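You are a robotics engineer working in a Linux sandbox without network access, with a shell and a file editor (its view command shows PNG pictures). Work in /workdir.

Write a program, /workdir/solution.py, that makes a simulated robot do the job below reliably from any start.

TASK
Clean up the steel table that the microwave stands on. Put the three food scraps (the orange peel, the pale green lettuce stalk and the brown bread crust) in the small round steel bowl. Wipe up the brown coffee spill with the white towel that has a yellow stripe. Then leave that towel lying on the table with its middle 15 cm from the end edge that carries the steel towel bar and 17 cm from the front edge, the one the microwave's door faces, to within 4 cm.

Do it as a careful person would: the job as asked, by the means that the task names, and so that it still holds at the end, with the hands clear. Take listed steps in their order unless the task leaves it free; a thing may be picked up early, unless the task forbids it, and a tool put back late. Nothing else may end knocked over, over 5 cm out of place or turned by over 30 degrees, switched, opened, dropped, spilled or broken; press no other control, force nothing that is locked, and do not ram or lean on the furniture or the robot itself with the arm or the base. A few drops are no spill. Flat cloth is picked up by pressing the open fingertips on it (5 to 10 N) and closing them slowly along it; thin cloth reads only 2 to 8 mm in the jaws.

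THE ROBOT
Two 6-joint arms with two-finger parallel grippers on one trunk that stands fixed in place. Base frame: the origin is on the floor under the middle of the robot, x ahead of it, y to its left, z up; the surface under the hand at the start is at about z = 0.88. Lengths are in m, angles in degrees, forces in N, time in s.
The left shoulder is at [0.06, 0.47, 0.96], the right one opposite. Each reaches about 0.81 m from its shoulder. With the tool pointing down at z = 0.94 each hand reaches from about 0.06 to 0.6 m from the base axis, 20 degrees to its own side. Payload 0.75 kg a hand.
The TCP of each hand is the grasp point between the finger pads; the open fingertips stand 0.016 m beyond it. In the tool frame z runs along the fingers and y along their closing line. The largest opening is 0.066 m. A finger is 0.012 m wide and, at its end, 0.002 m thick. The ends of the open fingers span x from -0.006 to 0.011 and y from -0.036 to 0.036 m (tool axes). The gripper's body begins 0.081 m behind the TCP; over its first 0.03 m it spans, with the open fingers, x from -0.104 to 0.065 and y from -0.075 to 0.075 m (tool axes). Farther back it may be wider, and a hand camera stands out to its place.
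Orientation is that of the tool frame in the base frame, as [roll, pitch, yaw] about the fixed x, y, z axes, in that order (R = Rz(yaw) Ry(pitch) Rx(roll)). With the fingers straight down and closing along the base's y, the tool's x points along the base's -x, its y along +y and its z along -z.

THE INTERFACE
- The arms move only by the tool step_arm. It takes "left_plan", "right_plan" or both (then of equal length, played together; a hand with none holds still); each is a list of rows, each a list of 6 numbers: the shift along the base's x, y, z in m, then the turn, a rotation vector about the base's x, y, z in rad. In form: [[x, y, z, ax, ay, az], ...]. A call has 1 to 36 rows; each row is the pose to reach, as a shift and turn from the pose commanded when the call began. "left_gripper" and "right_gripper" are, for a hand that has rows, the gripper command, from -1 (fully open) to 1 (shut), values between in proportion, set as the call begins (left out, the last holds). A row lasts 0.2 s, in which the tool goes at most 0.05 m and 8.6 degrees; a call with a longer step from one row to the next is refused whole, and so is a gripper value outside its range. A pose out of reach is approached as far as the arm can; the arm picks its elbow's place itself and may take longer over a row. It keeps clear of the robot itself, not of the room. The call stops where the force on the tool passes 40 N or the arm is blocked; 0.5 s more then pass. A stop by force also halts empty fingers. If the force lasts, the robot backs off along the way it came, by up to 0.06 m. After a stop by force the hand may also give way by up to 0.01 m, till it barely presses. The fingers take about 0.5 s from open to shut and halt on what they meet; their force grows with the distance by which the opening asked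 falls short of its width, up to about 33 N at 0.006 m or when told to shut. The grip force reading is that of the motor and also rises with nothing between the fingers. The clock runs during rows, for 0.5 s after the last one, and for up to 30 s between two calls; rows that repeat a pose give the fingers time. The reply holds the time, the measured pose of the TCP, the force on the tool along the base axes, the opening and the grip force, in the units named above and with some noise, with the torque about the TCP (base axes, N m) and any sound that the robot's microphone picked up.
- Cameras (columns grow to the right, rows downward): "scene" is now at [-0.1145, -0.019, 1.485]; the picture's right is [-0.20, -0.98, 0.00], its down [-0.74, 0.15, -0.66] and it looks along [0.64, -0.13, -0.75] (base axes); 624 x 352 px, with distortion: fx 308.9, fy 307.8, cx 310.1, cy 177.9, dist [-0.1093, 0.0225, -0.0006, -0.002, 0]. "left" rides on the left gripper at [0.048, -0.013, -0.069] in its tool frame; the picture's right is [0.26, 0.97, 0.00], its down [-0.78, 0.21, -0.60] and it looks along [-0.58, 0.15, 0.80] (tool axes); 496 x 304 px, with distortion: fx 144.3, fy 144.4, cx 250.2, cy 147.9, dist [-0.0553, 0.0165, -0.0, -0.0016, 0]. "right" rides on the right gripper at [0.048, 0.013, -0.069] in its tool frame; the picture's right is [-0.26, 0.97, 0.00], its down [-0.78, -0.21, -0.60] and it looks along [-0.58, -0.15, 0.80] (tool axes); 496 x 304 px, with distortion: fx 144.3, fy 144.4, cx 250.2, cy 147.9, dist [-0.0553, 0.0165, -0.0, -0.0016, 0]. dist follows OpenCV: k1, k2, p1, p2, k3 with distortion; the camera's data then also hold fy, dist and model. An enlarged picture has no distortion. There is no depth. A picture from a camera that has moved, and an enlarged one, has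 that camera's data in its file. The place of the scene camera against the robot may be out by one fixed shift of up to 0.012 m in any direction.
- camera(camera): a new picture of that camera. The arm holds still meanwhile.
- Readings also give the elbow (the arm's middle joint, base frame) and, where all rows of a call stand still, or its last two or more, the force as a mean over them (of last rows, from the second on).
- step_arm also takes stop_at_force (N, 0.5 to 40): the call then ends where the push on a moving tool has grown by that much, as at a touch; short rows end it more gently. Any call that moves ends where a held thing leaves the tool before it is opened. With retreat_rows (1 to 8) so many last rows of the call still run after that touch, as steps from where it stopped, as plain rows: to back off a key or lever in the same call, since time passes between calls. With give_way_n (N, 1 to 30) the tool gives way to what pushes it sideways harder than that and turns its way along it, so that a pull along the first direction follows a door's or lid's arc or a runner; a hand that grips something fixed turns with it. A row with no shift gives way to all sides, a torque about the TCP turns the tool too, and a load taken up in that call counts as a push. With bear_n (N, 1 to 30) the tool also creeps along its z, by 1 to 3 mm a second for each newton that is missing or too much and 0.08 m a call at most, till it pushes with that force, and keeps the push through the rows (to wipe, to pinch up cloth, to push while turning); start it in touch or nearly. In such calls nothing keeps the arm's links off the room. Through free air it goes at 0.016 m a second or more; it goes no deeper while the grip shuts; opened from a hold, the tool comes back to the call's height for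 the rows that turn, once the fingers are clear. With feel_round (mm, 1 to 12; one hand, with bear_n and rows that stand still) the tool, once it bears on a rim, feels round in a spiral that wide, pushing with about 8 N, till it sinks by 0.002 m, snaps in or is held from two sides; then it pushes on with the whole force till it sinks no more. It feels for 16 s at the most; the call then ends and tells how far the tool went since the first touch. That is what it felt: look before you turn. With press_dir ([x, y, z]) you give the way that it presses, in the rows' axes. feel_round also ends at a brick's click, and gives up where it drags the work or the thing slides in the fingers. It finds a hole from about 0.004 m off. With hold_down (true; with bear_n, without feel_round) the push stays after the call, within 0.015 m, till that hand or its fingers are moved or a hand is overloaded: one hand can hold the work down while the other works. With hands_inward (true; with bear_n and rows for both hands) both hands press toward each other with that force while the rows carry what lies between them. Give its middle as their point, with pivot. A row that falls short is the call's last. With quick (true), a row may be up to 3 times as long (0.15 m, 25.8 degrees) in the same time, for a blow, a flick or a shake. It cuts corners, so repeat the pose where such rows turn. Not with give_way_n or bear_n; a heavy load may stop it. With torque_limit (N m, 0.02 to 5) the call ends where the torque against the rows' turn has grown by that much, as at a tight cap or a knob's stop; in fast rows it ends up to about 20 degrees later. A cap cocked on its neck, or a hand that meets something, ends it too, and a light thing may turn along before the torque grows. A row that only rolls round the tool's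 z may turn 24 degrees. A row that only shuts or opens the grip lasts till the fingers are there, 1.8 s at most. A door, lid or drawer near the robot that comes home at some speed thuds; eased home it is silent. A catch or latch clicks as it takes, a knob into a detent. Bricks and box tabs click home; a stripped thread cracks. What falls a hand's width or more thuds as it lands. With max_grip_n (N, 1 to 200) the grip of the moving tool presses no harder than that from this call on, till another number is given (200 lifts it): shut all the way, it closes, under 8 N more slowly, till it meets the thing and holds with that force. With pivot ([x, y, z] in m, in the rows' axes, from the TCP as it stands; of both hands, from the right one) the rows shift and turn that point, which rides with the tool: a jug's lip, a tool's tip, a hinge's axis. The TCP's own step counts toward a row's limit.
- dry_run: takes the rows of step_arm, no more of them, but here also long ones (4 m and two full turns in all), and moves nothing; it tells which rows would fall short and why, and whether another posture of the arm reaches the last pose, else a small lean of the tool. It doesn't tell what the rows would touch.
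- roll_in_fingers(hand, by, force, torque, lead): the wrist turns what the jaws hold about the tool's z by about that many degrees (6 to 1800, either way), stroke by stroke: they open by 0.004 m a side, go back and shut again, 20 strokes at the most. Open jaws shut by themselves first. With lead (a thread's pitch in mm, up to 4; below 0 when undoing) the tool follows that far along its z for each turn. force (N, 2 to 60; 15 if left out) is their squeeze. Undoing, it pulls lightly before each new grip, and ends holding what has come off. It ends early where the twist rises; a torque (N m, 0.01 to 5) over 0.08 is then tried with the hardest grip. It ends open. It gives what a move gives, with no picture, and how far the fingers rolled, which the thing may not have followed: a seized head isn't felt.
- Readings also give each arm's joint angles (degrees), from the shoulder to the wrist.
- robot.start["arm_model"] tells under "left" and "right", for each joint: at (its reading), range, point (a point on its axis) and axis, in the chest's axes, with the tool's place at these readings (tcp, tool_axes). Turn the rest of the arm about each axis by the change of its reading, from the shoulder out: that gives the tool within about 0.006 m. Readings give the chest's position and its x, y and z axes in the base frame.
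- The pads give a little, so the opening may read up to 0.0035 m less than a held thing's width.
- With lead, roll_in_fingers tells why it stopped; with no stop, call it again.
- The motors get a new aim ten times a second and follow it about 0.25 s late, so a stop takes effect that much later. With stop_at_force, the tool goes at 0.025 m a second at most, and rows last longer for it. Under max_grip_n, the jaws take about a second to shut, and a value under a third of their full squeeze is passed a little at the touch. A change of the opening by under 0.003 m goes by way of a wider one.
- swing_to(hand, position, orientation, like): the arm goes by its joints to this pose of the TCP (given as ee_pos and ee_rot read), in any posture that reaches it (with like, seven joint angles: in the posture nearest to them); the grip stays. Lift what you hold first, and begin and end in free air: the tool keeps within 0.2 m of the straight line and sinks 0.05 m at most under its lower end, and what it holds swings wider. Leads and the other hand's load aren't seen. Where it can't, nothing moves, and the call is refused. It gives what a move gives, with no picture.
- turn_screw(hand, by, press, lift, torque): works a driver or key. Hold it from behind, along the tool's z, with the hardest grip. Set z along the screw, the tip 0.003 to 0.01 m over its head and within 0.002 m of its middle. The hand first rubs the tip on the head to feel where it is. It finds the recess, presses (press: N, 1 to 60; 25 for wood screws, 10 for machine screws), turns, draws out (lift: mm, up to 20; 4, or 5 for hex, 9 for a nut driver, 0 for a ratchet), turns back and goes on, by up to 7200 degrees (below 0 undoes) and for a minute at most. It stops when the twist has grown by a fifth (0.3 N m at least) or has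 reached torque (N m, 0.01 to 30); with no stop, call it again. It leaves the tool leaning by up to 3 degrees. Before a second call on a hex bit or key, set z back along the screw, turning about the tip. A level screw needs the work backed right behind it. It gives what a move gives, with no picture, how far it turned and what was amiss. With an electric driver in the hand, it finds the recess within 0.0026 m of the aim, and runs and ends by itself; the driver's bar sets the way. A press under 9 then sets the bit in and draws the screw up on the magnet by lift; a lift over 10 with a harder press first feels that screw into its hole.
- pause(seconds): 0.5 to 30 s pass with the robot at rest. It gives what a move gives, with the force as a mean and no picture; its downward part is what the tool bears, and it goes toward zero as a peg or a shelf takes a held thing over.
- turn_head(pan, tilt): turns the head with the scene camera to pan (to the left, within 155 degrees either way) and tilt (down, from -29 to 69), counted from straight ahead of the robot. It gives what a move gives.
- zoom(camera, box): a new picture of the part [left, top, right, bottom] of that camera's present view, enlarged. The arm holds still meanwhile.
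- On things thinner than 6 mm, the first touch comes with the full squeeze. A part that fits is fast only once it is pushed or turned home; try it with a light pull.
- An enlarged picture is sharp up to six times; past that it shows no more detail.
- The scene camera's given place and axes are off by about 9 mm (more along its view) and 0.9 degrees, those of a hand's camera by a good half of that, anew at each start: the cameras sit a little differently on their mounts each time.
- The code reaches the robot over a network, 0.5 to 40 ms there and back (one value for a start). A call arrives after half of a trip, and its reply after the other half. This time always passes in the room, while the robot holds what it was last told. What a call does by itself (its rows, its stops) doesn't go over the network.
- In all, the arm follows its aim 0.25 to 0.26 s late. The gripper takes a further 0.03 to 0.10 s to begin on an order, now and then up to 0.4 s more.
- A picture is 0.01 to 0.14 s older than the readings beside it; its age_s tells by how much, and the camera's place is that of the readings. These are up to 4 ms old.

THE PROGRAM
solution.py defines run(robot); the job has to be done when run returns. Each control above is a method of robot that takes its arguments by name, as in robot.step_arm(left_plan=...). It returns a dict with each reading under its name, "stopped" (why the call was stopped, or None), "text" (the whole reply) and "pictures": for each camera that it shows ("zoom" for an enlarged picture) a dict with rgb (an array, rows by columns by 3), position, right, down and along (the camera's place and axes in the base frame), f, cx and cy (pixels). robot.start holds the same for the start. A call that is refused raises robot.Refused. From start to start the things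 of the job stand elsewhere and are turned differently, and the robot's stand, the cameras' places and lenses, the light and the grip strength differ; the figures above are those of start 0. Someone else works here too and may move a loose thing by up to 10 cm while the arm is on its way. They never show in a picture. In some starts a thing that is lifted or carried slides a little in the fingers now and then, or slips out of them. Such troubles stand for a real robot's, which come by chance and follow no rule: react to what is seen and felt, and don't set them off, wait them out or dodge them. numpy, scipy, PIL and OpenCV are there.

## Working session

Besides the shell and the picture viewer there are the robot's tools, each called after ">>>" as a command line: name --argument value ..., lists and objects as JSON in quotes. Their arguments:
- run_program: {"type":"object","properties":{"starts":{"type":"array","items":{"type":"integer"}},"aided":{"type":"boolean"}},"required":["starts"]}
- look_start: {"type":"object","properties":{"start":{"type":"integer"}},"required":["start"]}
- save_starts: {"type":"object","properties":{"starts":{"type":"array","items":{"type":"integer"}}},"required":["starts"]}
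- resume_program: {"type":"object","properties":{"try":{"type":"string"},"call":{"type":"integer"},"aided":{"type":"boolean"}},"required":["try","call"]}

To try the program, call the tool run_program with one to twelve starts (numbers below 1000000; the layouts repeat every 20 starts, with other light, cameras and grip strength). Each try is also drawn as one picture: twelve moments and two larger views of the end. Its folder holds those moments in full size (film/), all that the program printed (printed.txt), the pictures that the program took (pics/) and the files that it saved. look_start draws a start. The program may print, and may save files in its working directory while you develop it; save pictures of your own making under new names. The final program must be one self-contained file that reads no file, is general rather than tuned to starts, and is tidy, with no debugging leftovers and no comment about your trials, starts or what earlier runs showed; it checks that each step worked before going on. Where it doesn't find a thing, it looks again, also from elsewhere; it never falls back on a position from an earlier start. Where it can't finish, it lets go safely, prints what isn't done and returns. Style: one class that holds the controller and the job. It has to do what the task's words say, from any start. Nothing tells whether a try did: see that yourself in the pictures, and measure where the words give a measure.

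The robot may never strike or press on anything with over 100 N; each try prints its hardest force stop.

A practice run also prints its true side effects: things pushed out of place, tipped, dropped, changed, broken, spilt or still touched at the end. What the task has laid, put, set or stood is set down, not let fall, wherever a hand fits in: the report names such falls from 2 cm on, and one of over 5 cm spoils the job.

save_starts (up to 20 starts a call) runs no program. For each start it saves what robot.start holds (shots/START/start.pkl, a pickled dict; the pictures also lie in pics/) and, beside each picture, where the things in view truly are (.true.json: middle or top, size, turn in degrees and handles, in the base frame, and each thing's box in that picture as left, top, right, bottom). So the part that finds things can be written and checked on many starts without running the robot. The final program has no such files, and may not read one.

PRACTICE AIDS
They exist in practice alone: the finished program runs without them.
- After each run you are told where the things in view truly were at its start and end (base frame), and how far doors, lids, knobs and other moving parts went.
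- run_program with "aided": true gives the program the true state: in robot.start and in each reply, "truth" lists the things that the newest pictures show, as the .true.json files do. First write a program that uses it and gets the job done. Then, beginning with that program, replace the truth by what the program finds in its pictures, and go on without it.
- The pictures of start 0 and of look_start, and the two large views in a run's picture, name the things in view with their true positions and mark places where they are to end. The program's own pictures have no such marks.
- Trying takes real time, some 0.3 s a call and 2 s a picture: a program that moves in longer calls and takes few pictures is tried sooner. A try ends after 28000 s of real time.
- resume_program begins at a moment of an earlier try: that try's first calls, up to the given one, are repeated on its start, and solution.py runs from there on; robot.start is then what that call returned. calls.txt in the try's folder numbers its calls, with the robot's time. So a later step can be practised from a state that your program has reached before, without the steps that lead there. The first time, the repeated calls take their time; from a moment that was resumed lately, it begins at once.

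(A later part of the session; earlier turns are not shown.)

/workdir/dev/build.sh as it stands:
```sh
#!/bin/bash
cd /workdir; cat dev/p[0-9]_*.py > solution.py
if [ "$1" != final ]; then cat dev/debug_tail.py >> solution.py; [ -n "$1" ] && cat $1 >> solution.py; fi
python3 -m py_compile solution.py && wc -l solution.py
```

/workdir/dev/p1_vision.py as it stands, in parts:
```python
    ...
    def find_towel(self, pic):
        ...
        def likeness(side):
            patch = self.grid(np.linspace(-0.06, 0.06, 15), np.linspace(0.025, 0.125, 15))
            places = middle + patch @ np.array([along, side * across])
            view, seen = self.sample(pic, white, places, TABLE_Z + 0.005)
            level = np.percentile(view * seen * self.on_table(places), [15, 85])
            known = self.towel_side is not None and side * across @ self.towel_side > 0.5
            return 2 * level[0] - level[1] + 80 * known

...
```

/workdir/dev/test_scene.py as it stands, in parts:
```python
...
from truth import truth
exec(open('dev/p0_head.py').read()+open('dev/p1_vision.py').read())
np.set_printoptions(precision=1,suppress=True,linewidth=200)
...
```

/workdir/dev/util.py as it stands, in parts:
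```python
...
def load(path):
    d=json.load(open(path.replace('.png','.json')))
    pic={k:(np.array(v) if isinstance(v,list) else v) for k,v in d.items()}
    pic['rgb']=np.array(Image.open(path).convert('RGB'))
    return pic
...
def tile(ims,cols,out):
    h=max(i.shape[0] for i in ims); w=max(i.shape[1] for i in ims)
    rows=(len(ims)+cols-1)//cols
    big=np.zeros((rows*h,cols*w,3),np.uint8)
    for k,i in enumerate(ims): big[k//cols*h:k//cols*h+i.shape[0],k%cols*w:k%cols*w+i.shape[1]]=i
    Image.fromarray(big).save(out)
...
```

>>> run_program --starts '[0,5,17,1]'

```text
start 0: the program crashed; ended at 26 s after 14 calls; force stops 0; side effects: none; picture: runs/015_start0/film.png
truly, at the start (base frame, m): orange peel middle [0.47, -0.028, 0.887], turned 31.0 degrees; soup bowl middle [0.718, 0.151, 0.906], turned 8.0 degrees; lettuce stalk middle [0.639, -0.181, 0.888], turned -2.0 degrees; bread crust middle [0.602, -0.088, 0.889], turned -134.0 degrees; yellow-striped bar towel middle [0.425, -0.208, 0.884], its own corners [[0.415, -0.094, 0.881], [0.409, -0.098, 0.883], [0.414, -0.102, 0.884], [0.42, -0.104, 0.885]], 26% lying open; microwave time dial middle [0.76, -0.177, 1.037], turned to 0.0 degrees (shut 0.0, open 330.0); microwave start button middle [0.75, -0.199, 0.929], slid to -0.0 (shut 0.0, open 0.002)
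truly, at the end (base frame, m): orange peel middle [0.47, -0.028, 0.887], turned 31.0 degrees; soup bowl middle [0.718, 0.151, 0.906], turned 8.0 degrees; lettuce stalk middle [0.639, -0.181, 0.888], turned -2.0 degrees; bread crust middle [0.602, -0.088, 0.889], turned -134.0 degrees; yellow-striped bar towel middle [0.425, -0.208, 0.884], its own corners [[0.415, -0.094, 0.881], [0.409, -0.098, 0.883], [0.414, -0.102, 0.884], [0.42, -0.104, 0.885]], 26% lying open; microwave table top [0.833, -0.182, 0.88], turned -135.0 degrees; microwave start button middle [0.75, -0.199, 0.929], slid to -0.0 (shut 0.0, open 0.002); microwave time dial middle [0.76, -0.177, 1.037], turned to 0.0 degrees (shut 0.0, open 330.0); microwave stop button middle [0.782, -0.168, 0.929], slid to -0.0 (shut 0.0, open 0.002)
truly, parts that move: microwave time dial turns from 0 (shut) to 330 (open) degrees: 0 at the start, 0 to 0 on the way, 0 at the end; microwave start button slides from 0 (shut) to 2 (open) mm: -0 at the start, -0 to -0 on the way, -0 at the end; microwave stop button slides from 0 (shut) to 2 (open) mm: -0 at the start, -0 to -0 on the way, -0 at the end
Traceback (most recent call last):
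  File "solution.py", line 1216, in run
    b=c.towel['xy']; c.check_towel(hand); pose0[:2]+=c.towel['xy']-b
                     ~~~~~~~~~~~~~^^^^^^
  File "solution.py", line 1185, in g
    try: r=f(self,*a,**k)
           ~^^^^^^^^^^^^^
  File "solution.py", line 870, in check_towel
    raise Trouble("the towel is no longer where it was")
<run_path>.Trouble: the towel is no longer where it was

start 5: the program crashed; ended at 29 s after 14 calls; force stops 0; side effects: none; picture: runs/015_start5/film.png
truly, at the start (base frame, m): orange peel middle [0.426, -0.004, 0.887], turned 21.0 degrees; soup bowl middle [0.701, 0.136, 0.906], turned -47.0 degrees; lettuce stalk middle [0.568, -0.173, 0.888], turned -171.0 degrees; bread crust middle [0.66, -0.054, 0.889], turned -20.0 degrees; yellow-striped bar towel middle [0.39, -0.173, 0.884], its own corners [[0.38, -0.058, 0.881], [0.374, -0.063, 0.883], [0.379, -0.067, 0.884], [0.385, -0.068, 0.885]], 26% lying open; microwave table top [0.798, -0.147, 0.88], turned -135.0 degrees; microwave time dial middle [0.724, -0.142, 1.037], turned to 0.0 degrees (shut 0.0, open 330.0)
truly, at the end (base frame, m): orange peel middle [0.426, -0.004, 0.887], turned 21.0 degrees; soup bowl middle [0.701, 0.136, 0.906], turned -47.0 degrees; lettuce stalk middle [0.568, -0.173, 0.888], turned -171.0 degrees; bread crust middle [0.66, -0.054, 0.889], turned -20.0 degrees; yellow-striped bar towel middle [0.39, -0.173, 0.884], its own corners [[0.38, -0.058, 0.881], [0.374, -0.063, 0.883], [0.379, -0.067, 0.884], [0.385, -0.068, 0.885]], 26% lying open; microwave table top [0.798, -0.147, 0.88], turned -135.0 degrees; microwave start button middle [0.715, -0.164, 0.929], slid to -0.0 (shut 0.0, open 0.002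); microwave time dial middle [0.724, -0.142, 1.037], turned to 0.0 degrees (shut 0.0, open 330.0)
truly, parts that move: microwave time dial turns from 0 (shut) to 330 (open) degrees: 0 at the start, 0 to 0 on the way, 0 at the end; microwave start button slides from 0 (shut) to 2 (open) mm: -0 at the start, -0 to -0 on the way, -0 at the end
Traceback (most recent call last):
  File "solution.py", line 1216, in run
    b=c.towel['xy']; c.check_towel(hand); pose0[:2]+=c.towel['xy']-b
                     ~~~~~~~~~~~~~^^^^^^
  File "solution.py", line 1185, in g
    try: r=f(self,*a,**k)
           ~^^^^^^^^^^^^^
  File "solution.py", line 870, in check_towel
    raise Trouble("the towel is no longer where it was")
<run_path>.Trouble: the towel is no longer where it was

start 17: the program crashed; ended at 28 s after 14 calls; force stops 0; side effects: none; picture: runs/015_start17/film.png
truly, at the start (base frame, m): orange peel middle [0.523, -0.049, 0.887], turned -171.0 degrees; soup bowl middle [0.701, 0.106, 0.906], turned 138.0 degrees; lettuce stalk middle [0.528, -0.137, 0.888], turned 31.0 degrees; bread crust middle [0.721, -0.148, 0.889], turned -41.0 degrees; yellow-striped bar towel middle [0.425, -0.208, 0.884], its own corners [[0.415, -0.094, 0.881], [0.409, -0.098, 0.883], [0.414, -0.102, 0.884], [0.42, -0.104, 0.885]], 26% lying open
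truly, at the end (base frame, m): orange peel middle [0.523, -0.049, 0.887], turned -171.0 degrees; soup bowl middle [0.701, 0.106, 0.906], turned 138.0 degrees; lettuce stalk middle [0.528, -0.137, 0.888], turned 31.0 degrees; bread crust middle [0.721, -0.148, 0.889], turned -41.0 degrees; yellow-striped bar towel middle [0.425, -0.208, 0.884], its own corners [[0.415, -0.094, 0.881], [0.409, -0.098, 0.883], [0.414, -0.102, 0.884], [0.42, -0.104, 0.885]], 26% lying open; microwave table top [0.833, -0.182, 0.88], turned -135.0 degrees; microwave start button middle [0.75, -0.2, 0.929], slid to -0.0 (shut 0.0, open 0.002); microwave time dial middle [0.76, -0.178, 1.037], turned to 0.0 degrees (shut 0.0, open 330.0)
truly, parts that move: microwave start button slides from 0 (shut) to 2 (open) mm: -0 at the start, -0 to -0 on the way, -0 at the end; microwave time dial turns from 0 (shut) to 330 (open) degrees: 0 at the start, 0 to 0 on the way, 0 at the end
Traceback (most recent call last):
  File "solution.py", line 1216, in run
    b=c.towel['xy']; c.check_towel(hand); pose0[:2]+=c.towel['xy']-b
                     ~~~~~~~~~~~~~^^^^^^
  File "solution.py", line 1185, in g
    try: r=f(self,*a,**k)
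           ~^^^^^^^^^^^^^
  File "solution.py", line 870, in check_towel
    raise Trouble("the towel is no longer where it was")
<run_path>.Trouble: the towel is no longer where it was

start 1: the program crashed; ended at 19 s after 13 calls; force stops 0; side effects: none; picture: runs/015_start1/film.png
truly, at the start (base frame, m): orange peel middle [0.31, -0.163, 0.887], turned -118.0 degrees; soup bowl middle [0.454, 0.02, 0.906], turned -65.0 degrees; lettuce stalk middle [0.316, -0.281, 0.888], turned -100.0 degrees; bread crust middle [0.47, -0.127, 0.889], turned -97.0 degrees; yellow-striped bar towel middle [0.348, -0.397, 0.884], its own corners [[0.26, -0.323, 0.881], [0.259, -0.33, 0.883], [0.265, -0.33, 0.884], [0.271, -0.326, 0.885]], 26% lying open; oil bottle lid middle [0.43, 0.53, 1.083], turned -90.0 degrees; hot sauce bottle lid middle [0.5, 0.43, 1.083], turned -90.0 degrees; oil bottle middle [0.43, 0.53, 0.984], turned -90.0 degrees; hot sauce bottle middle [0.5, 0.43, 0.984], turned -90.0 degrees; dip cup middle [0.37, 0.7, 0.898], turned -90.0 degrees; microwave time dial middle [0.563, -0.138, 1.037], turned to 0.0 degrees (shut 0.0, open 330.0); dip cup middle [0.37, 0.8, 0.898], turned -90.0 degrees
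truly, at the end (base frame, m): orange peel middle [0.31, -0.163, 0.887], turned -118.0 degrees; soup bowl middle [0.454, 0.02, 0.906], turned -65.0 degrees; lettuce stalk middle [0.316, -0.281, 0.888], turned -100.0 degrees; bread crust middle [0.47, -0.127, 0.889], turned -97.0 degrees; yellow-striped bar towel middle [0.348, -0.397, 0.884], its own corners [[0.26, -0.323, 0.881], [0.259, -0.33, 0.883], [0.265, -0.33, 0.884], [0.271, -0.326, 0.885]], 26% lying open; oil bottle lid middle [0.43, 0.53, 1.083], turned -90.0 degrees; dip cup middle [0.37, 0.7, 0.898], turned -90.0 degrees; dip cup middle [0.37, 0.8, 0.898], turned -90.0 degrees; oil bottle middle [0.43, 0.53, 0.984], turned -90.0 degrees; dip cup middle [0.37, 0.9, 0.898], turned -90.0 degrees; microwave start button middle [0.572, -0.16, 0.929], slid to -0.0 (shut 0.0, open 0.002); microwave time dial middle [0.563, -0.138, 1.037], turned to 0.0 degrees (shut 0.0, open 330.0)
truly, parts that move: microwave time dial turns from 0 (shut) to 330 (open) degrees: 0 at the start, 0 to 0 on the way, 0 at the end; microwave start button slides from 0 (shut) to 2 (open) mm: -0 at the start, -0 to -0 on the way, -0 at the end
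Traceback (most recent call last):
  File "solution.py", line 1216, in run
    b=c.towel['xy']; c.check_towel(hand); pose0[:2]+=c.towel['xy']-b
                     ~~~~~~~~~~~~~^^^^^^
  File "solution.py", line 1185, in g
    try: r=f(self,*a,**k)
           ~^^^^^^^^^^^^^
  File "solution.py", line 870, in check_towel
    raise Trouble("the towel is no longer where it was")
<run_path>.Trouble: the towel is no longer where it was
```

```bash
cd /workdir && python3 - <<'EOF'
import sys; sys.path.insert(0,'dev')
from util import *
fs=['015_start0/c014_right','015_start5/c014_right','015_start17/c014_right','015_start1/c013_right']
tile([load(f'runs/{f}.png')['rgb'] for f in fs],2,'/tmp/w.png')
EOF
for s in 0 1; do tail -5 runs/015_start$s/log.txt | cut -c1-220; done
```

```text
  #13 t26.1 r n3 d[ 23.  21. -29.]  [0.3484, -0.2023, 0.9911] [-178.3, 1.8, 135.9] F [-12.5, -11.3, -4.7] w 0.0659 0.1  
travel ['right', [0.3515, -0.1993, 0.991, -44.4843, 0.0], {'xy': [0.4116, -0.1952], 'turn': 135.5157, 'size': [0.18, 0.152], 'flat': True}, 0.012] -> None 
  #14 camera {'camera': 'right'}
find_towel ['pic'] -> {'xy': [0.3176, -0.2982], 'turn': 131.3845, 'size': [0.18, 0.152], 'flat': True} 
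check_towel TROUBLE the towel is no longer where it was
  #12 t18.7 r n23 d[ 134.  252. -169.]  [0.2793, -0.4541, 0.9936] [-178.4, -0.9, 178.2] F [12.1, -0.6, 4.3] w 0.066 0.1  
travel ['right', [0.2845, -0.4553, 0.991, -2.2486, 0.0], {'xy': [0.3262, -0.4119], 'turn': 177.7514, 'size': [0.18, 0.152], 'flat': True}, 0.012] -> None 
  #13 camera {'camera': 'right'}
find_towel ['pic'] -> {'xy': [0.3458, -0.5466], 'turn': 176.3048, 'size': [0.18, 0.152], 'flat': True} 
check_towel TROUBLE the towel is no longer where it was
```

View /tmp/w.png

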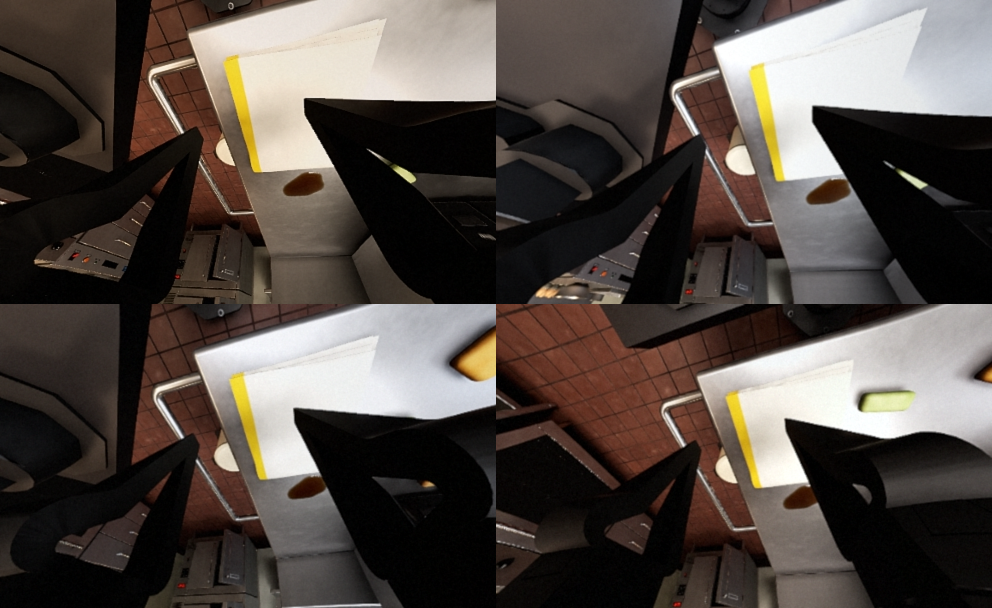

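```bash
cd /workdir && python3 - <<'EOF'
p='dev/p1_vision.py'; s=open(p).read()
s=s.replace("return 2 * level[0] - level[1] + 80 * known","return known, 2 * level[0] - level[1]")
open(p,'w').write(s)
EOF
dev/build.sh dev/x_pinch.py
```

```text
1238 solution.py
```

>>> run_program --starts '[0,5,17,1]' --aided true

```text
start 0: the program ran to its end; ended at 189 s after 146 calls; force stops 0; side effects: cook towel is still touched; picture: runs/016_start0/film.png
truly, at the start (base frame, m): orange peel middle [0.47, -0.028, 0.887], turned 31.0 degrees; soup bowl middle [0.718, 0.151, 0.906], turned 8.0 degrees; lettuce stalk middle [0.639, -0.181, 0.888], turned -2.0 degrees; bread crust middle [0.602, -0.088, 0.889], turned -134.0 degrees; yellow-striped bar towel middle [0.425, -0.208, 0.884], its own corners [[0.415, -0.094, 0.881], [0.409, -0.098, 0.883], [0.414, -0.102, 0.884], [0.42, -0.104, 0.885]], 26% lying open; microwave time dial middle [0.76, -0.177, 1.037], turned to 0.0 degrees (shut 0.0, open 330.0); microwave start button middle [0.75, -0.199, 0.929], slid to -0.0 (shut 0.0, open 0.002)
truly, at the end (base frame, m): orange peel middle [0.47, -0.028, 0.887], turned 31.0 degrees; soup bowl middle [0.718, 0.151, 0.906], turned 8.0 degrees; lettuce stalk middle [0.639, -0.181, 0.888], turned -2.0 degrees; bread crust middle [0.602, -0.088, 0.889], turned -134.0 degrees; yellow-striped bar towel middle [0.432, -0.221, 0.889], its own corners [[0.389, -0.114, 0.881], [0.389, -0.118, 0.883], [0.397, -0.118, 0.883], [0.414, -0.167, 0.886]], 28% lying open; microwave start button middle [0.75, -0.199, 0.929], slid to -0.0 (shut 0.0, open 0.002); microwave time dial middle [0.76, -0.177, 1.037], turned to 0.0 degrees (shut 0.0, open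 330.0); microwave stop button middle [0.782, -0.168, 0.929], slid to -0.0 (shut 0.0, open 0.002)
truly, parts that move: microwave time dial turns from 0 (shut) to 330 (open) degrees: 0 at the start, 0 to 0 on the way, 0 at the end; microwave start button slides from 0 (shut) to 2 (open) mm: -0 at the start, -0 to -0 on the way, -0 at the end; microwave stop button slides from 0 (shut) to 2 (open) mm: -0 at the start, -0 to -0 on the way, -0 at the end
base roll -0.1>1.2>1.5 M -0.06>-0.13 z 0.9005 w 0.0023 g 12.2
fine roll -0.7>1.1>3.5 M 0.30>-0.29 z 0.9072 w 0.0 g 20.9
roll+3 roll 1.7>3.1>3.4 M -0.29>-0.78 z 0.9005 w 0.0023 g 14.3
roll-3 roll -2.4>-1.7>-1.0 M 0.28>-0.29 z 0.9110 w 0.0 g 10.3
10N roll 0.0>1.2>3.1 M 0.12>-0.07 z 0.8999 w 0.0023 g 12.8
slow roll -0.2>0.7>0.8 M 0.25>-0.06 z 0.9007 w 0.002 g 32.8
5N roll 0.2>0.6>0.5 M 0.24>-0.66 z 0.9013 w 0.0035 g 32.7
turn roll 0.1>-0.1>-0.3 M -0.17>-0.18 z 0.9012 w 0.0043 g 33.6
real 1075 sim 189.3

start 5: the program ran to its end; ended at 190 s after 139 calls; force stops 0; side effects: none; picture: runs/016_start5/film.png
truly, at the start (base frame, m): orange peel middle [0.426, -0.004, 0.887], turned 21.0 degrees; soup bowl middle [0.701, 0.136, 0.906], turned -47.0 degrees; lettuce stalk middle [0.568, -0.173, 0.888], turned -171.0 degrees; bread crust middle [0.66, -0.054, 0.889], turned -20.0 degrees; yellow-striped bar towel middle [0.39, -0.173, 0.884], its own corners [[0.38, -0.058, 0.881], [0.374, -0.063, 0.883], [0.379, -0.067, 0.884], [0.385, -0.068, 0.885]], 26% lying open; microwave table top [0.798, -0.147, 0.88], turned -135.0 degrees; microwave time dial middle [0.724, -0.142, 1.037], turned to 0.0 degrees (shut 0.0, open 330.0)
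truly, at the end (base frame, m): orange peel middle [0.426, -0.004, 0.887], turned 21.0 degrees; soup bowl middle [0.701, 0.136, 0.906], turned -47.0 degrees; lettuce stalk middle [0.568, -0.173, 0.888], turned -171.0 degrees; bread crust middle [0.66, -0.054, 0.889], turned -20.0 degrees; yellow-striped bar towel middle [0.401, -0.176, 0.885], its own corners [[0.385, -0.068, 0.881], [0.382, -0.069, 0.882], [0.408, -0.06, 0.881], [0.445, -0.095, 0.885]], 29% lying open; microwave table top [0.798, -0.147, 0.88], turned -135.0 degrees; microwave start button middle [0.715, -0.164, 0.929], slid to -0.0 (shut 0.0, open 0.002); microwave time dial middle [0.724, -0.142, 1.037], turned to 0.0 degrees (shut 0.0, open 330.0); microwave stop button middle [0.746, -0.133, 0.929], slid to -0.0 (shut 0.0, open 0.002)
truly, parts that move: microwave time dial turns from 0 (shut) to 330 (open) degrees: 0 at the start, 0 to 0 on the way, 0 at the end; microwave start button slides from 0 (shut) to 2 (open) mm: -0 at the start, -0 to -0 on the way, -0 at the end; microwave stop button slides from 0 (shut) to 2 (open) mm: -0 at the start, -0 to -0 on the way, -0 at the end
base roll -0.0>0.8>1.2 M 0.39>-0.17 z 0.8990 w 0.0 g 9.8
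fine roll -0.4>1.0>2.8 M 0.35>-0.41 z 0.9083 w 0.0 g 18.2
roll+3 roll 1.2>2.9>5.9 M -0.37>-0.66 z 0.8989 w 0.0083 g 5.5
roll-3 roll -1.2>-0.5>0.2 M 0.40>-0.36 z 0.9078 w 0.0042 g 31.1
10N roll 0.1>1.1>3.7 M 0.06>-0.11 z 0.8985 w 0.0053 g 19.4
slow roll -0.6>1.0>1.9 M 0.38>-0.37 z 0.9103 w 0.0061 g 22.1
5N roll -0.0>0.8>0.9 M 0.34>-0.18 z 0.8991 w 0.0074 g 21.9
turn roll 0.0>-0.1>-0.3 M -0.09>-0.25 z 0.8993 w 0.0078 g 4.3
real 978 sim 189.5

start 17: the program ran to its end; ended at 186 s after 144 calls; force stops 0; side effects: none; picture: runs/016_start17/film.png
truly, at the start (base frame, m): orange peel middle [0.523, -0.049, 0.887], turned -171.0 degrees; soup bowl middle [0.701, 0.106, 0.906], turned 138.0 degrees; lettuce stalk middle [0.528, -0.137, 0.888], turned 31.0 degrees; bread crust middle [0.721, -0.148, 0.889], turned -41.0 degrees; yellow-striped bar towel middle [0.425, -0.208, 0.884], its own corners [[0.415, -0.094, 0.881], [0.409, -0.098, 0.883], [0.414, -0.102, 0.884], [0.42, -0.104, 0.885]], 26% lying open
truly, at the end (base frame, m): orange peel middle [0.523, -0.049, 0.887], turned -171.0 degrees; soup bowl middle [0.701, 0.106, 0.906], turned 138.0 degrees; lettuce stalk middle [0.535, -0.13, 0.888], turned 37.0 degrees; bread crust middle [0.721, -0.148, 0.889], turned -41.0 degrees; yellow-striped bar towel middle [0.394, -0.241, 0.884], its own corners [[0.384, -0.129, 0.881], [0.38, -0.133, 0.883], [0.384, -0.136, 0.884], [0.391, -0.137, 0.885]], 27% lying open; microwave start button middle [0.75, -0.2, 0.929], slid to -0.0 (shut 0.0, open 0.002); microwave time dial middle [0.76, -0.178, 1.037], turned to 0.0 degrees (shut 0.0, open 330.0); microwave stop button middle [0.781, -0.168, 0.929], slid to -0.0 (shut 0.0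, open 0.002)
truly, parts that move: microwave start button slides from 0 (shut) to 2 (open) mm: -0 at the start, -0 to -0 on the way, -0 at the end; microwave time dial turns from 0 (shut) to 330 (open) degrees: 0 at the start, 0 to 0 on the way, 0 at the end; microwave stop button slides from 0 (shut) to 2 (open) mm: -0 at the start, -0 to -0 on the way, -0 at the end
base roll -0.1>0.5>1.0 M 0.13>-0.74 z 0.9014 w 0.0 g 17.5
fine roll -0.4>0.9>1.8 M 0.35>-0.38 z 0.9111 w 0.0 g 12.0
roll+3 roll 2.0>2.6>3.7 M -0.65>-0.83 z 0.9025 w 0.0 g 18.1
roll-3 roll -2.6>-2.2>-1.5 M 0.42>-0.40 z 0.9064 w 0.0144 g 21.4
10N roll -0.4>0.6>2.7 M 0.39>-1.02 z 0.9015 w 0.0019 g 15.6
slow roll -0.5>0.2>1.0 M 0.40>-0.38 z 0.9071 w 0.0 g 5.7
5N roll -0.1>0.5>0.9 M -0.28>-0.49 z 0.9014 w 0.0026 g 15.1
turn roll -0.0>0.1>0.0 M -0.08>0.28 z 0.9023 w 0.0067 g 5.2
real 899 sim 186.3

start 1: the program ran to its end; ended at 173 s after 141 calls; force stops 0; side effects: none; picture: runs/016_start1/film.png
truly, at the start (base frame, m): orange peel middle [0.31, -0.163, 0.887], turned -118.0 degrees; soup bowl middle [0.454, 0.02, 0.906], turned -65.0 degrees; lettuce stalk middle [0.316, -0.281, 0.888], turned -100.0 degrees; bread crust middle [0.47, -0.127, 0.889], turned -97.0 degrees; yellow-striped bar towel middle [0.348, -0.397, 0.884], its own corners [[0.26, -0.323, 0.881], [0.259, -0.33, 0.883], [0.265, -0.33, 0.884], [0.271, -0.326, 0.885]], 26% lying open; oil bottle lid middle [0.43, 0.53, 1.083], turned -90.0 degrees; hot sauce bottle lid middle [0.5, 0.43, 1.083], turned -90.0 degrees; oil bottle middle [0.43, 0.53, 0.984], turned -90.0 degrees; hot sauce bottle middle [0.5, 0.43, 0.984], turned -90.0 degrees; dip cup middle [0.37, 0.7, 0.898], turned -90.0 degrees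; microwave time dial middle [0.563, -0.138, 1.037], turned to 0.0 degrees (shut 0.0, open 330.0); dip cup middle [0.37, 0.8, 0.898], turned -90.0 degrees
truly, at the end (base frame, m): orange peel middle [0.31, -0.163, 0.887], turned -118.0 degrees; soup bowl middle [0.454, 0.02, 0.906], turned -65.0 degrees; lettuce stalk middle [0.315, -0.274, 0.888], turned -99.0 degrees; bread crust middle [0.47, -0.127, 0.889], turned -97.0 degrees; yellow-striped bar towel middle [0.33, -0.404, 0.884], its own corners [[0.234, -0.338, 0.881], [0.235, -0.348, 0.883], [0.24, -0.342, 0.883], [0.27, -0.33, 0.885]], 27% lying open; microwave start button middle [0.572, -0.16, 0.929], slid to -0.0 (shut 0.0, open 0.002); oil bottle lid middle [0.43, 0.53, 1.083], turned -90.0 degrees; dip cup middle [0.37, 0.7, 0.898], turned -90.0 degrees; microwave time dial middle [0.563, -0.138, 1.037], turned to 0.0 degrees (shut 0.0, open 330.0); microwave stop button middle [0.572, -0.116, 0.929], slid to -0.0 (shut 0.0, open 0.002); dip cup middle [0.37, 0.8, 0.898], turned -90.0 degrees; oil bottle middle [0.43, 0.53, 0.984], turned -90.0 degrees; dip cup middle [0.37, 0.9, 0.898], turned -90.0 degrees
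truly, parts that move: microwave time dial turns from 0 (shut) to 330 (open) degrees: 0 at the start, 0 to 0 on the way, 0 at the end; microwave start button slides from 0 (shut) to 2 (open) mm: -0 at the start, -0 to -0 on the way, -0 at the end; microwave stop button slides from 0 (shut) to 2 (open) mm: -0 at the start, -0 to -0 on the way, -0 at the end
base roll -0.0>0.1>0.8 M -0.04>-0.14 z 0.8998 w 0.0072 g 22.4
fine roll -0.1>0.1>0.4 M 0.10>0.06 z 0.9000 w 0.0081 g 30.4
roll+3 roll 2.8>3.1>3.3 M -0.17>-0.51 z 0.9013 w 0.0 g 14.6
roll-3 roll -2.9>-2.6>-2.7 M 0.16>0.32 z 0.9017 w 0.0 g 23.9
10N roll -0.0>0.2>0.3 M 0.17>0.40 z 0.8999 w 0.0069 g 19.6
slow roll 0.0>0.0>0.0 M 0.20>0.43 z 0.9001 w 0.0078 g 29.4
5N roll 0.0>0.1>0.5 M 0.10>0.09 z 0.9000 w 0.0087 g 25.5
turn roll 0.0>-0.8>-1.9 M -0.10>0.05 z 0.9000 w 0.0063 g 21.1
real 966 sim 172.6
```

```bash
cd /workdir && ls && ls dev && cat dev/build.sh && wc -l dev/p*.py && cat dev/p0_head.py dev/p1_vision.py
```

```text
__pycache__
dev
pics
runs
shots
solution.py
start0
view
an2.py
an3.py
an_play.py
base.py
build.sh
col.py
debug_tail.py
grid.py
log.sh
montage.py
p0_head.py
p1_vision.py
p2_plan.py
p3_motion.py
p4_look.py
p5_scraps.py
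p6_towel.py
p7_job.py
rect.py
t2.py
t3.py
test_bowl.py
test_hand.py
test_plan.py
test_scene.py
truth.py
util.py
x_pinch.py
x_play.py
#!/bin/bash
cd /workdir; cat dev/p[0-9]_*.py > solution.py
if [ "$1" != final ]; then cat dev/debug_tail.py >> solution.py; [ -n "$1" ] && cat $1 >> solution.py; fi
python3 -m py_compile solution.py && wc -l solution.py
   64 dev/p0_head.py
  280 dev/p1_vision.py
  249 dev/p2_plan.py
  144 dev/p3_motion.py
  163 dev/p4_look.py
  121 dev/p5_scraps.py
   75 dev/p6_towel.py
   52 dev/p7_job.py
 1148 total
"""Clean the microwave's table: scraps into the bowl, wipe up the spill, lay the towel down."""
import itertools

import cv2
import numpy as np
from scipy.spatial.transform import Rotation

# Places on the table are (u, v): u from the end edge with the towel bar, v from the front edge.
# A hand's pose is (x, y, z, heading, lean): the fingers lean toward the heading, in degrees,
# and close across it.
TABLE_Z = 0.88
TABLE_SIZE = (0.84, 0.76)
TOWEL_GOAL = np.array([0.15, 0.17])
TOWEL_SIZE = np.array([0.18, 0.152])
TOWEL_HEIGHT, STRIPE_TO_MIDDLE = 0.005, 0.069
BOWL_RADIUS, BOWL_HEIGHT = 0.069, 0.051
SCRAP_COUNT, SCRAP_HEIGHT = 3, 0.016
DISPLAY_Z = 1.11
# Body, handle and dial of the microwave: corners (u, v, z) of boxes, from its display.
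MICROWAVE = np.array([[[-0.052, 0.0, 0.0], [0.44, 0.4, 1.18]],
                      [[0.074, -0.046, 0.94], [0.094, 0.0, 1.125]],
                      [[-0.022, -0.02, 1.015], [0.022, 0.0, 1.06]]])

HANDS = ("left", "right")
UPPER_ARM, FOREARM, WRIST_TO_TCP = 0.306, 0.3, 0.2
# Shoulder and elbow trail their aims, in degrees per metre of reach: by weight, and by friction.
SAG_FROM, SAG, FRICTION_LAG = np.array([0.35, 0.42]), np.array([1.3, 4.5]), np.array([1.9, 1.3])
FULL_OPENING = 0.066
UP, DOWN = np.array([0.0, 0.0, 1.0, 0.0, 0.0]), [0.0, 0.0, -1.0]
CARRY_Z, SEARCH_Z, PARK_Z, PARK_RADIUS = 0.975, 1.02, 1.17, 0.25
# Balls (x, y, z, radius) in tool axes that fill one shut finger and the gripper's body.
FINGER = np.array([[-0.004, 0.002, 0.014, 0.002], [0.009, 0.002, 0.014, 0.002],
                   [-0.003, 0.004, 0.0, 0.004], [0.007, 0.004, 0.0, 0.004],
                   [0.002, 0.008, -0.018, 0.008], [0.002, 0.011, -0.038, 0.011],
                   [0.002, 0.015, -0.06, 0.015]])
BODY = np.array([[x, y, -0.098, 0.019] for x in (-0.017, 0.017) for y in (-0.058, -0.02, 0.02, 0.058)]
                + [[0.054, 0.0, -0.078, 0.014], [-0.087, 0.0, -0.115, 0.03], [-0.05, 0.0, -0.13, 0.03],
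                   [0.0, 0.0, -0.145, 0.04], [0.0, 0.0, -0.2, 0.04]])
CAMERA_BALL = 8


class Trouble(Exception):
    """A step did not work."""


class TableCleaner:
    """Sees, plans, moves and does the job."""

    def __init__(self, robot):
        self.robot = robot
        self.readings = robot.start
        chest = np.array(robot.start["chest position"])
        self.shoulder = {hand: chest + robot.start["arm_model"][hand]["point"][1] for hand in HANDS}
        self.opening = dict.fromkeys(HANDS, FULL_OPENING)
        self.load = dict.fromkeys(HANDS)
        self.parked = dict.fromkeys(HANDS, False)
        self.lead = {hand: np.zeros(2) for hand in HANDS}
        self.trend = {hand: np.zeros(2) for hand in HANDS}
        self.corner = self.axes = self.microwave = self.view = None
        self.bowl = self.towel = self.towel_side = self.spill = None
        self.scraps, self.failed_grasps = [], []
        self.scene_shift, self.aligned = np.zeros(2), False
        self.wanted_reach, self.delivered = 0.045, 0

    # ------------------------------------------------------------------ picture geometry

    @staticmethod
    def unit(degrees):
        angle = np.radians(degrees)
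        return np.stack([np.cos(angle), np.sin(angle)], axis=-1)

    @staticmethod
    def bearing(vector):
        return np.degrees(np.arctan2(vector[..., 1], vector[..., 0]))

    @staticmethod
    def wrap(degrees, period=360):
        return (degrees + period / 2) % period - period / 2

    @staticmethod
    def at_height(xy, z):
        xy = np.asarray(xy, float)
        return np.concatenate([xy, np.broadcast_to(z, xy.shape[:-1])[..., None]], axis=-1)

    def to_base(self, uv):
        return self.corner + np.asarray(uv) @ self.axes

    def to_table(self, xy):
        return (np.asarray(xy)[..., :2] - self.corner) @ self.axes.T

    def on_table(self, xy, margin=0.0):
        uv = self.to_table(xy)
        return np.all((uv > margin) & (uv < np.array(TABLE_SIZE) - margin), axis=-1)

    @staticmethod
    def project(pic, points):
        """Pixels of points; those that the lens cannot see land far outside the picture."""
        d = points - pic["position"]
        depth = np.maximum(d @ pic["along"], 1e-3)
        x, y = d @ pic["right"] / depth, d @ pic["down"] / depth
        r2 = x * x + y * y
        k1, k2, p1, p2 = pic.get("dist", np.zeros(5))[:4]
        k = 1 + k1 * r2 + k2 * r2 * r2
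        px = np.stack([pic["f"] * (x * k + 2 * p1 * x * y + p2 * (r2 + 2 * x * x)) + pic["cx"],
                       pic.get("fy", pic["f"]) * (y * k + p1 * (r2 + 2 * y * y) + 2 * p2 * x * y)
                       + pic["cy"]], axis=-1)
        return np.clip(px, -2e4, 2e4)

    @staticmethod
    def rays(pic, pixels):
        lens = np.array([[pic["f"], 0, pic["cx"]], [0, pic.get("fy", pic["f"]), pic["cy"]], [0, 0, 1]])
        flat = cv2.undistortPoints(np.array(pixels, float).reshape(-1, 1, 2), lens,
                                   np.array(pic.get("dist", np.zeros(5)), float))[:, 0]
        return flat[:, :1] * pic["right"] + flat[:, 1:] * pic["down"] + pic["along"]

    def on_plane(self, pic, pixels, z):
        """Where the rays of pixels meet the level plane at z (far away if they never do)."""
        rays = self.rays(pic, pixels)
        reach = (z - pic["position"][2]) / np.minimum(rays[:, 2:], -1e-3)
        return pic["position"][:2] + rays[:, :2] * reach

    def sample(self, pic, image, xy, z):
        """The image's values at a grid of places on a level plane, and which of them it shows."""
        px = self.project(pic, self.at_height(xy, z)).astype(np.float32)
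        height, width = image.shape[:2]
        seen = np.all((px > 1) & (px < [width - 2, height - 2]), axis=-1)
        return cv2.remap(image, px[..., 0], px[..., 1], cv2.INTER_LINEAR,
                         borderMode=cv2.BORDER_REPLICATE), seen

    @staticmethod
    def grid(first, second):
        return np.stack(np.meshgrid(first, second), axis=-1)

    def outline_mask(self, pic, points):
        mask = np.zeros(pic["rgb"].shape[:2], np.uint8)
        hull = cv2.convexHull(self.project(pic, points).round().astype(np.int32))
        return cv2.fillConvexPoly(mask, hull, 1) > 0

    @staticmethod
    def smoothed(pic, sigma=0.8):
        return cv2.GaussianBlur(pic["rgb"].astype(np.float32), (0, 0), sigma)

    def balanced(self, pic):
        """Red, green and blue, with the colour cast taken out by way of the grey steel."""
        rgb = self.smoothed(pic)
        top, low = rgb.max(axis=2), rgb.min(axis=2)
        grey = (low > 0.7 * top) & (top > 70) & (top < 245)
        if grey.sum() > 500:
            cast = np.median(rgb[grey] / rgb[grey].mean(axis=1, keepdims=True), axis=0)
            rgb = rgb / np.clip(cast, 0.9, 1.1).astype(np.float32)
        return cv2.split(rgb)

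    @staticmethod
    def blobs(mask, least):
        count, labels, stats, _ = cv2.connectedComponentsWithStats(mask.astype(np.uint8))
        return [labels == i for i in range(1, count) if stats[i, cv2.CC_STAT_AREA] >= least]

    @staticmethod
    def opened(mask):
        return cv2.morphologyEx(mask.astype(np.uint8), cv2.MORPH_OPEN, np.ones((3, 3))) > 0

    @staticmethod
    def pixels_of(mask):
        return np.argwhere(mask)[:, ::-1].astype(float)

    def outline_on_plane(self, pic, mask, z):
        outlines = cv2.findContours(mask.astype(np.uint8), cv2.RETR_EXTERNAL, cv2.CHAIN_APPROX_NONE)[0]
        return self.on_plane(pic, max(outlines, key=len)[:, 0], z).astype(np.float32)

    # ------------------------------------------------------------------ table and microwave

    def find_displays(self, pic):
        """Rays to light blue digits on black within the robot's surroundings."""
        red, green, blue = cv2.split(self.smoothed(pic, 1.2))
        lit = (np.minimum(green, blue) - red > 18) & (green > 0.8 * blue) & (green > 70)
        found = []
        for blob in self.blobs(cv2.dilate(lit.astype(np.uint8), np.ones((7, 7))), 80):
            around = cv2.dilate(blob.astype(np.uint8), np.ones((7, 7))) > blob
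            pixel = self.pixels_of(blob & lit).mean(axis=0)
            place = self.on_plane(pic, pixel, DISPLAY_Z)[0]
            if np.median(green[around]) < 60 and np.linalg.norm(place) < 1.5:
                found.append((place, self.rays(pic, pixel)[0]))
        return found

    def find_table(self, pic):
        """Fit the front and end edges of a bright top around the microwave's display."""
        steel = np.log(self.smoothed(pic).min(axis=2) + 10)
        us, vs = np.arange(-0.75, 0.75, 0.01), np.arange(-0.65, 0.55, 0.01)
        corners = self.grid(us, vs)
        plausible = np.all(corners < -0.18, axis=-1)
        best = (0.85, None, None)
        for (anchor, _), turn in itertools.product(self.find_displays(pic), range(0, 360, 2)):
            axes = self.unit(np.array([turn + 90, turn]))
            if anchor @ axes[1] < 0.2:
                continue
            view, seen = self.sample(pic, steel, anchor + corners @ axes, TABLE_Z)
            across = np.clip(np.roll(view, -1, 1) - np.roll(view, 1, 1), -0.7, 0.7) * seen
            inward = np.clip(np.roll(view, -1, 0) - np.roll(view, 1, 0), -0.7, 0.7) * seen
            front = cv2.blur(inward, (70, 1), anchor=(0, 0))
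            end = cv2.blur(across, (1, 55), anchor=(0, 0))
            top = cv2.blur(view, (70, 15), anchor=(0, 0))
            score = (front + end + 0.5 * np.minimum(top - 4.6, 0.2)) * plausible
            at = np.unravel_index(score.argmax(), score.shape)
            if score[at] > best[0]:
                best = (score[at], anchor + corners[at] @ axes, axes)
        if best[1] is not None:
            self.corner, self.axes = best[1:]
        return best[1] is not None

    def refine_table(self, pic):
        """Lay both edges exactly on the step from the bright top to what lies around it."""
        steel = np.log(self.smoothed(pic).min(axis=2) + 10)
        offsets = np.arange(-0.03, 0.03, 0.001)
        strips = (self.grid(np.arange(0.03, 0.7, 0.005), offsets),
                  self.grid(np.arange(0.03, 0.45, 0.005), offsets)[..., ::-1])
        best = None
        for turn in self.bearing(self.axes[1]) + np.arange(-3, 3.1, 0.25):
            axes = self.unit(np.array([turn + 90, turn]))
            score, shift = 0, []
            for strip in strips:
                view, seen = self.sample(pic, steel, self.corner + strip @ axes, TABLE_Z)
                steps = (np.clip(view[6:] - view[:-6], -1, 1) * seen[3:-3]).mean(axis=1)
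                score += steps.max()
                shift.append(offsets[3 + steps.argmax()])
            if best is None or score > best[0]:
                best = (score, self.corner + np.array(shift[::-1]) @ axes, axes)
        self.corner, self.axes = best[1:]

    def find_microwave(self, wide, close):
        """The (u, v) of the display on the microwave's front, from the front's black lower edge."""
        displays = [d for d in self.find_displays(wide) if self.on_table(d[0])]
        if not displays:
            return None
        place, ray = displays[0]
        u, v = self.to_table(place)
        vs = np.arange(v - 0.05, v + 0.05, 0.001)
        strip = self.to_base(self.grid(np.arange(u, u + 0.35, 0.005), vs))
        view, seen = self.sample(close, np.log(self.smoothed(close).mean(axis=2) + 5), strip, TABLE_Z + 0.005)
        steps = (np.clip(view[:-10] - view[10:], -1, 1) * seen[5:-5]).mean(axis=1)
        front = vs[5 + steps.argmax()]
        along = self.axes @ ray[:2]
        return np.array([u + (front - v) * along[0] / along[1], front])

    # ------------------------------------------------------------------ loose things

    def find_bowl(self, pic, near, span):
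        """The middle of the bowl's rim within span of a place, and how much of the rim shows."""
        step = 0.002
        count = int((span + BOWL_RADIUS) / step) + 4
        offsets = self.grid(*[np.arange(-count, count + 1) * step] * 2)
        size = int(BOWL_RADIUS / step) + 3
        spokes = offsets[count - size:count + size + 1, count - size:count + size + 1] @ [1, 1j]
        ring = np.exp(-((abs(spokes) - BOWL_RADIUS) / step) ** 2 / 2)
        ring = ring / ring.sum() * np.exp(2j * np.angle(spokes))
        bright = np.log(self.smoothed(pic, 0.6).mean(axis=2) + 20)
        view, seen = self.sample(pic, bright, near + offsets, TABLE_Z + BOWL_HEIGHT)
        slope = cv2.Sobel(view, cv2.CV_64F, 1, 0) + 1j * cv2.Sobel(view, cv2.CV_64F, 0, 1)
        edges = slope ** 2 / (abs(slope) ** 2 + 0.3 ** 2) * seen
        score = cv2.filter2D(edges.real, -1, ring.real) + cv2.filter2D(edges.imag, -1, ring.imag)
        score *= (np.linalg.norm(offsets, axis=-1) < span) & self.on_table(near + offsets)
        at = np.unravel_index(score.argmax(), score.shape)
        return near + offsets[at], score[at]

    def bowl_mask(self, pic, bowl):
        circle = self.unit(np.arange(0, 360, 10))
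        return self.outline_mask(pic, np.vstack([
            self.at_height(bowl + (BOWL_RADIUS + 0.003) * circle, TABLE_Z + BOWL_HEIGHT),
            self.at_height(bowl + 0.058 * circle, TABLE_Z + 0.02),
            self.at_height(bowl + 0.04 * circle, TABLE_Z)]))

    def food_colours(self, pic):
        """Masks of pale green and of orange to brown."""
        red, green, blue = self.balanced(pic)
        yellow = (green - blue) / (green + 15)
        pale_green = (green > 0.97 * red) & (yellow > 0.17) & (green > 40)
        warm = ((yellow > 0.27) & (green <= 0.97 * red) & (green > 0.52 * red) & (red > 50)
                & (green - blue > 0.7 * (red - green)))
        return pale_green, warm

    def find_scraps(self, pic, hidden=False, z=TABLE_Z):
        """Scraps as rectangles around their lit tops, outside the hidden part of the picture."""
        red, green, blue = self.balanced(pic)
        hidden = np.broadcast_to(hidden, red.shape)
        cut = cv2.dilate(np.pad(hidden, 1, constant_values=True).astype(np.uint8), np.ones((5, 5)))[1:-1, 1:-1] > 0
        pale_green, warm = self.food_colours(pic)
        found = []
        for mask, shade in itertools.product((pale_green | warm, pale_green, warm), (0.62, 0.3, 0.8)):
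            for blob in self.blobs(self.opened(mask & ~hidden), 40):
                top = self.opened(blob & (green > shade * np.percentile(green[blob], 75)))
                if top.sum() < 30:
                    continue
                outline = self.outline_on_plane(pic, top, z + SCRAP_HEIGHT - 0.003)
                middle, size, turn = cv2.minAreaRect(outline)
                stripe = np.median(blue[top] / (green[top] + 1)) < 0.27 and np.median(green[top] / red[top]) > 0.85
                if (self.on_table(middle, -0.02) and not stripe and 0.01 < min(size) < 0.055
                        and 0.024 < max(size) < 0.075 and cv2.contourArea(outline) > 0.68 * size[0] * size[1]
                        and all(np.linalg.norm(other["xy"] - middle) > 0.022 for other in found)):
                    found.append({"xy": np.array(middle), "turn": turn + 90 * (size[1] > size[0]),
                                  "size": np.sort(size)[::-1] + 0.002, "whole": not (blob & cut).any(),
                                  "green": pale_green[top].mean() > 0.5})
        return found

    def find_towel(self, pic):
        """The towel's middle and turn, from its stripe and the side on which the cloth lies."""
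        red, green, blue = self.balanced(pic)
        stripe = (blue < 0.36 * green) & (green > 0.76 * red) & (green < 1.1 * red) & (green > 70)
        best = None
        for blob in self.blobs(cv2.dilate(stripe.astype(np.uint8), np.ones((5, 5))), 60):
            places = self.on_plane(pic, self.pixels_of(blob & stripe), TABLE_Z + 0.007)
            middle = places.mean(axis=0)
            along, across = np.linalg.eigh(np.cov(places.T))[1].T[::-1]
            ends = np.percentile((places - middle) @ along, [0.5, 99.5])
            length = ends[1] - ends[0]
            if self.on_table(middle, -0.02) and 0.08 < length < 0.3 and (best is None or length > best[0]):
                best = (length, middle + along * ends.mean(), along, across)
        if best is None:
            return None
        length, middle, along, across = best
        white = np.minimum(np.minimum(red, green), blue)

        def likeness(side):
            patch = self.grid(np.linspace(-0.06, 0.06, 15), np.linspace(0.025, 0.125, 15))
            places = middle + patch @ np.array([along, side * across])
            view, seen = self.sample(pic, white, places, TABLE_Z + 0.005)
            level = np.percentile(view * seen * self.on_table(places), [15, 85])
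            known = self.towel_side is not None and side * across @ self.towel_side > 0.5
            return known, 2 * level[0] - level[1]

        self.towel_side = inward = max((1, -1), key=likeness) * across
        return {"xy": middle + STRIPE_TO_MIDDLE * inward, "turn": self.bearing(along), "inward": inward,
                "size": TOWEL_SIZE, "flat": length > 0.15}

    def find_spill(self, pic):
        """The outline, in (u, v), of the largest dark brown patch on the table."""
        red, green, blue = self.balanced(pic)
        brown = (blue < 0.3 * red - 1) & (green < 0.6 * red) & (red > 12)
        best = (0.0006, None)
        for blob in self.blobs(self.opened(brown), 60):
            places = self.on_plane(pic, self.pixels_of(blob), TABLE_Z).astype(np.float32)
            outline = cv2.convexHull(places)[:, 0]
            area = cv2.contourArea(outline)
            if self.on_table(outline).all() and best[0] < area < 0.03:
                best = (area, self.to_table(outline))
        return best[1]
```

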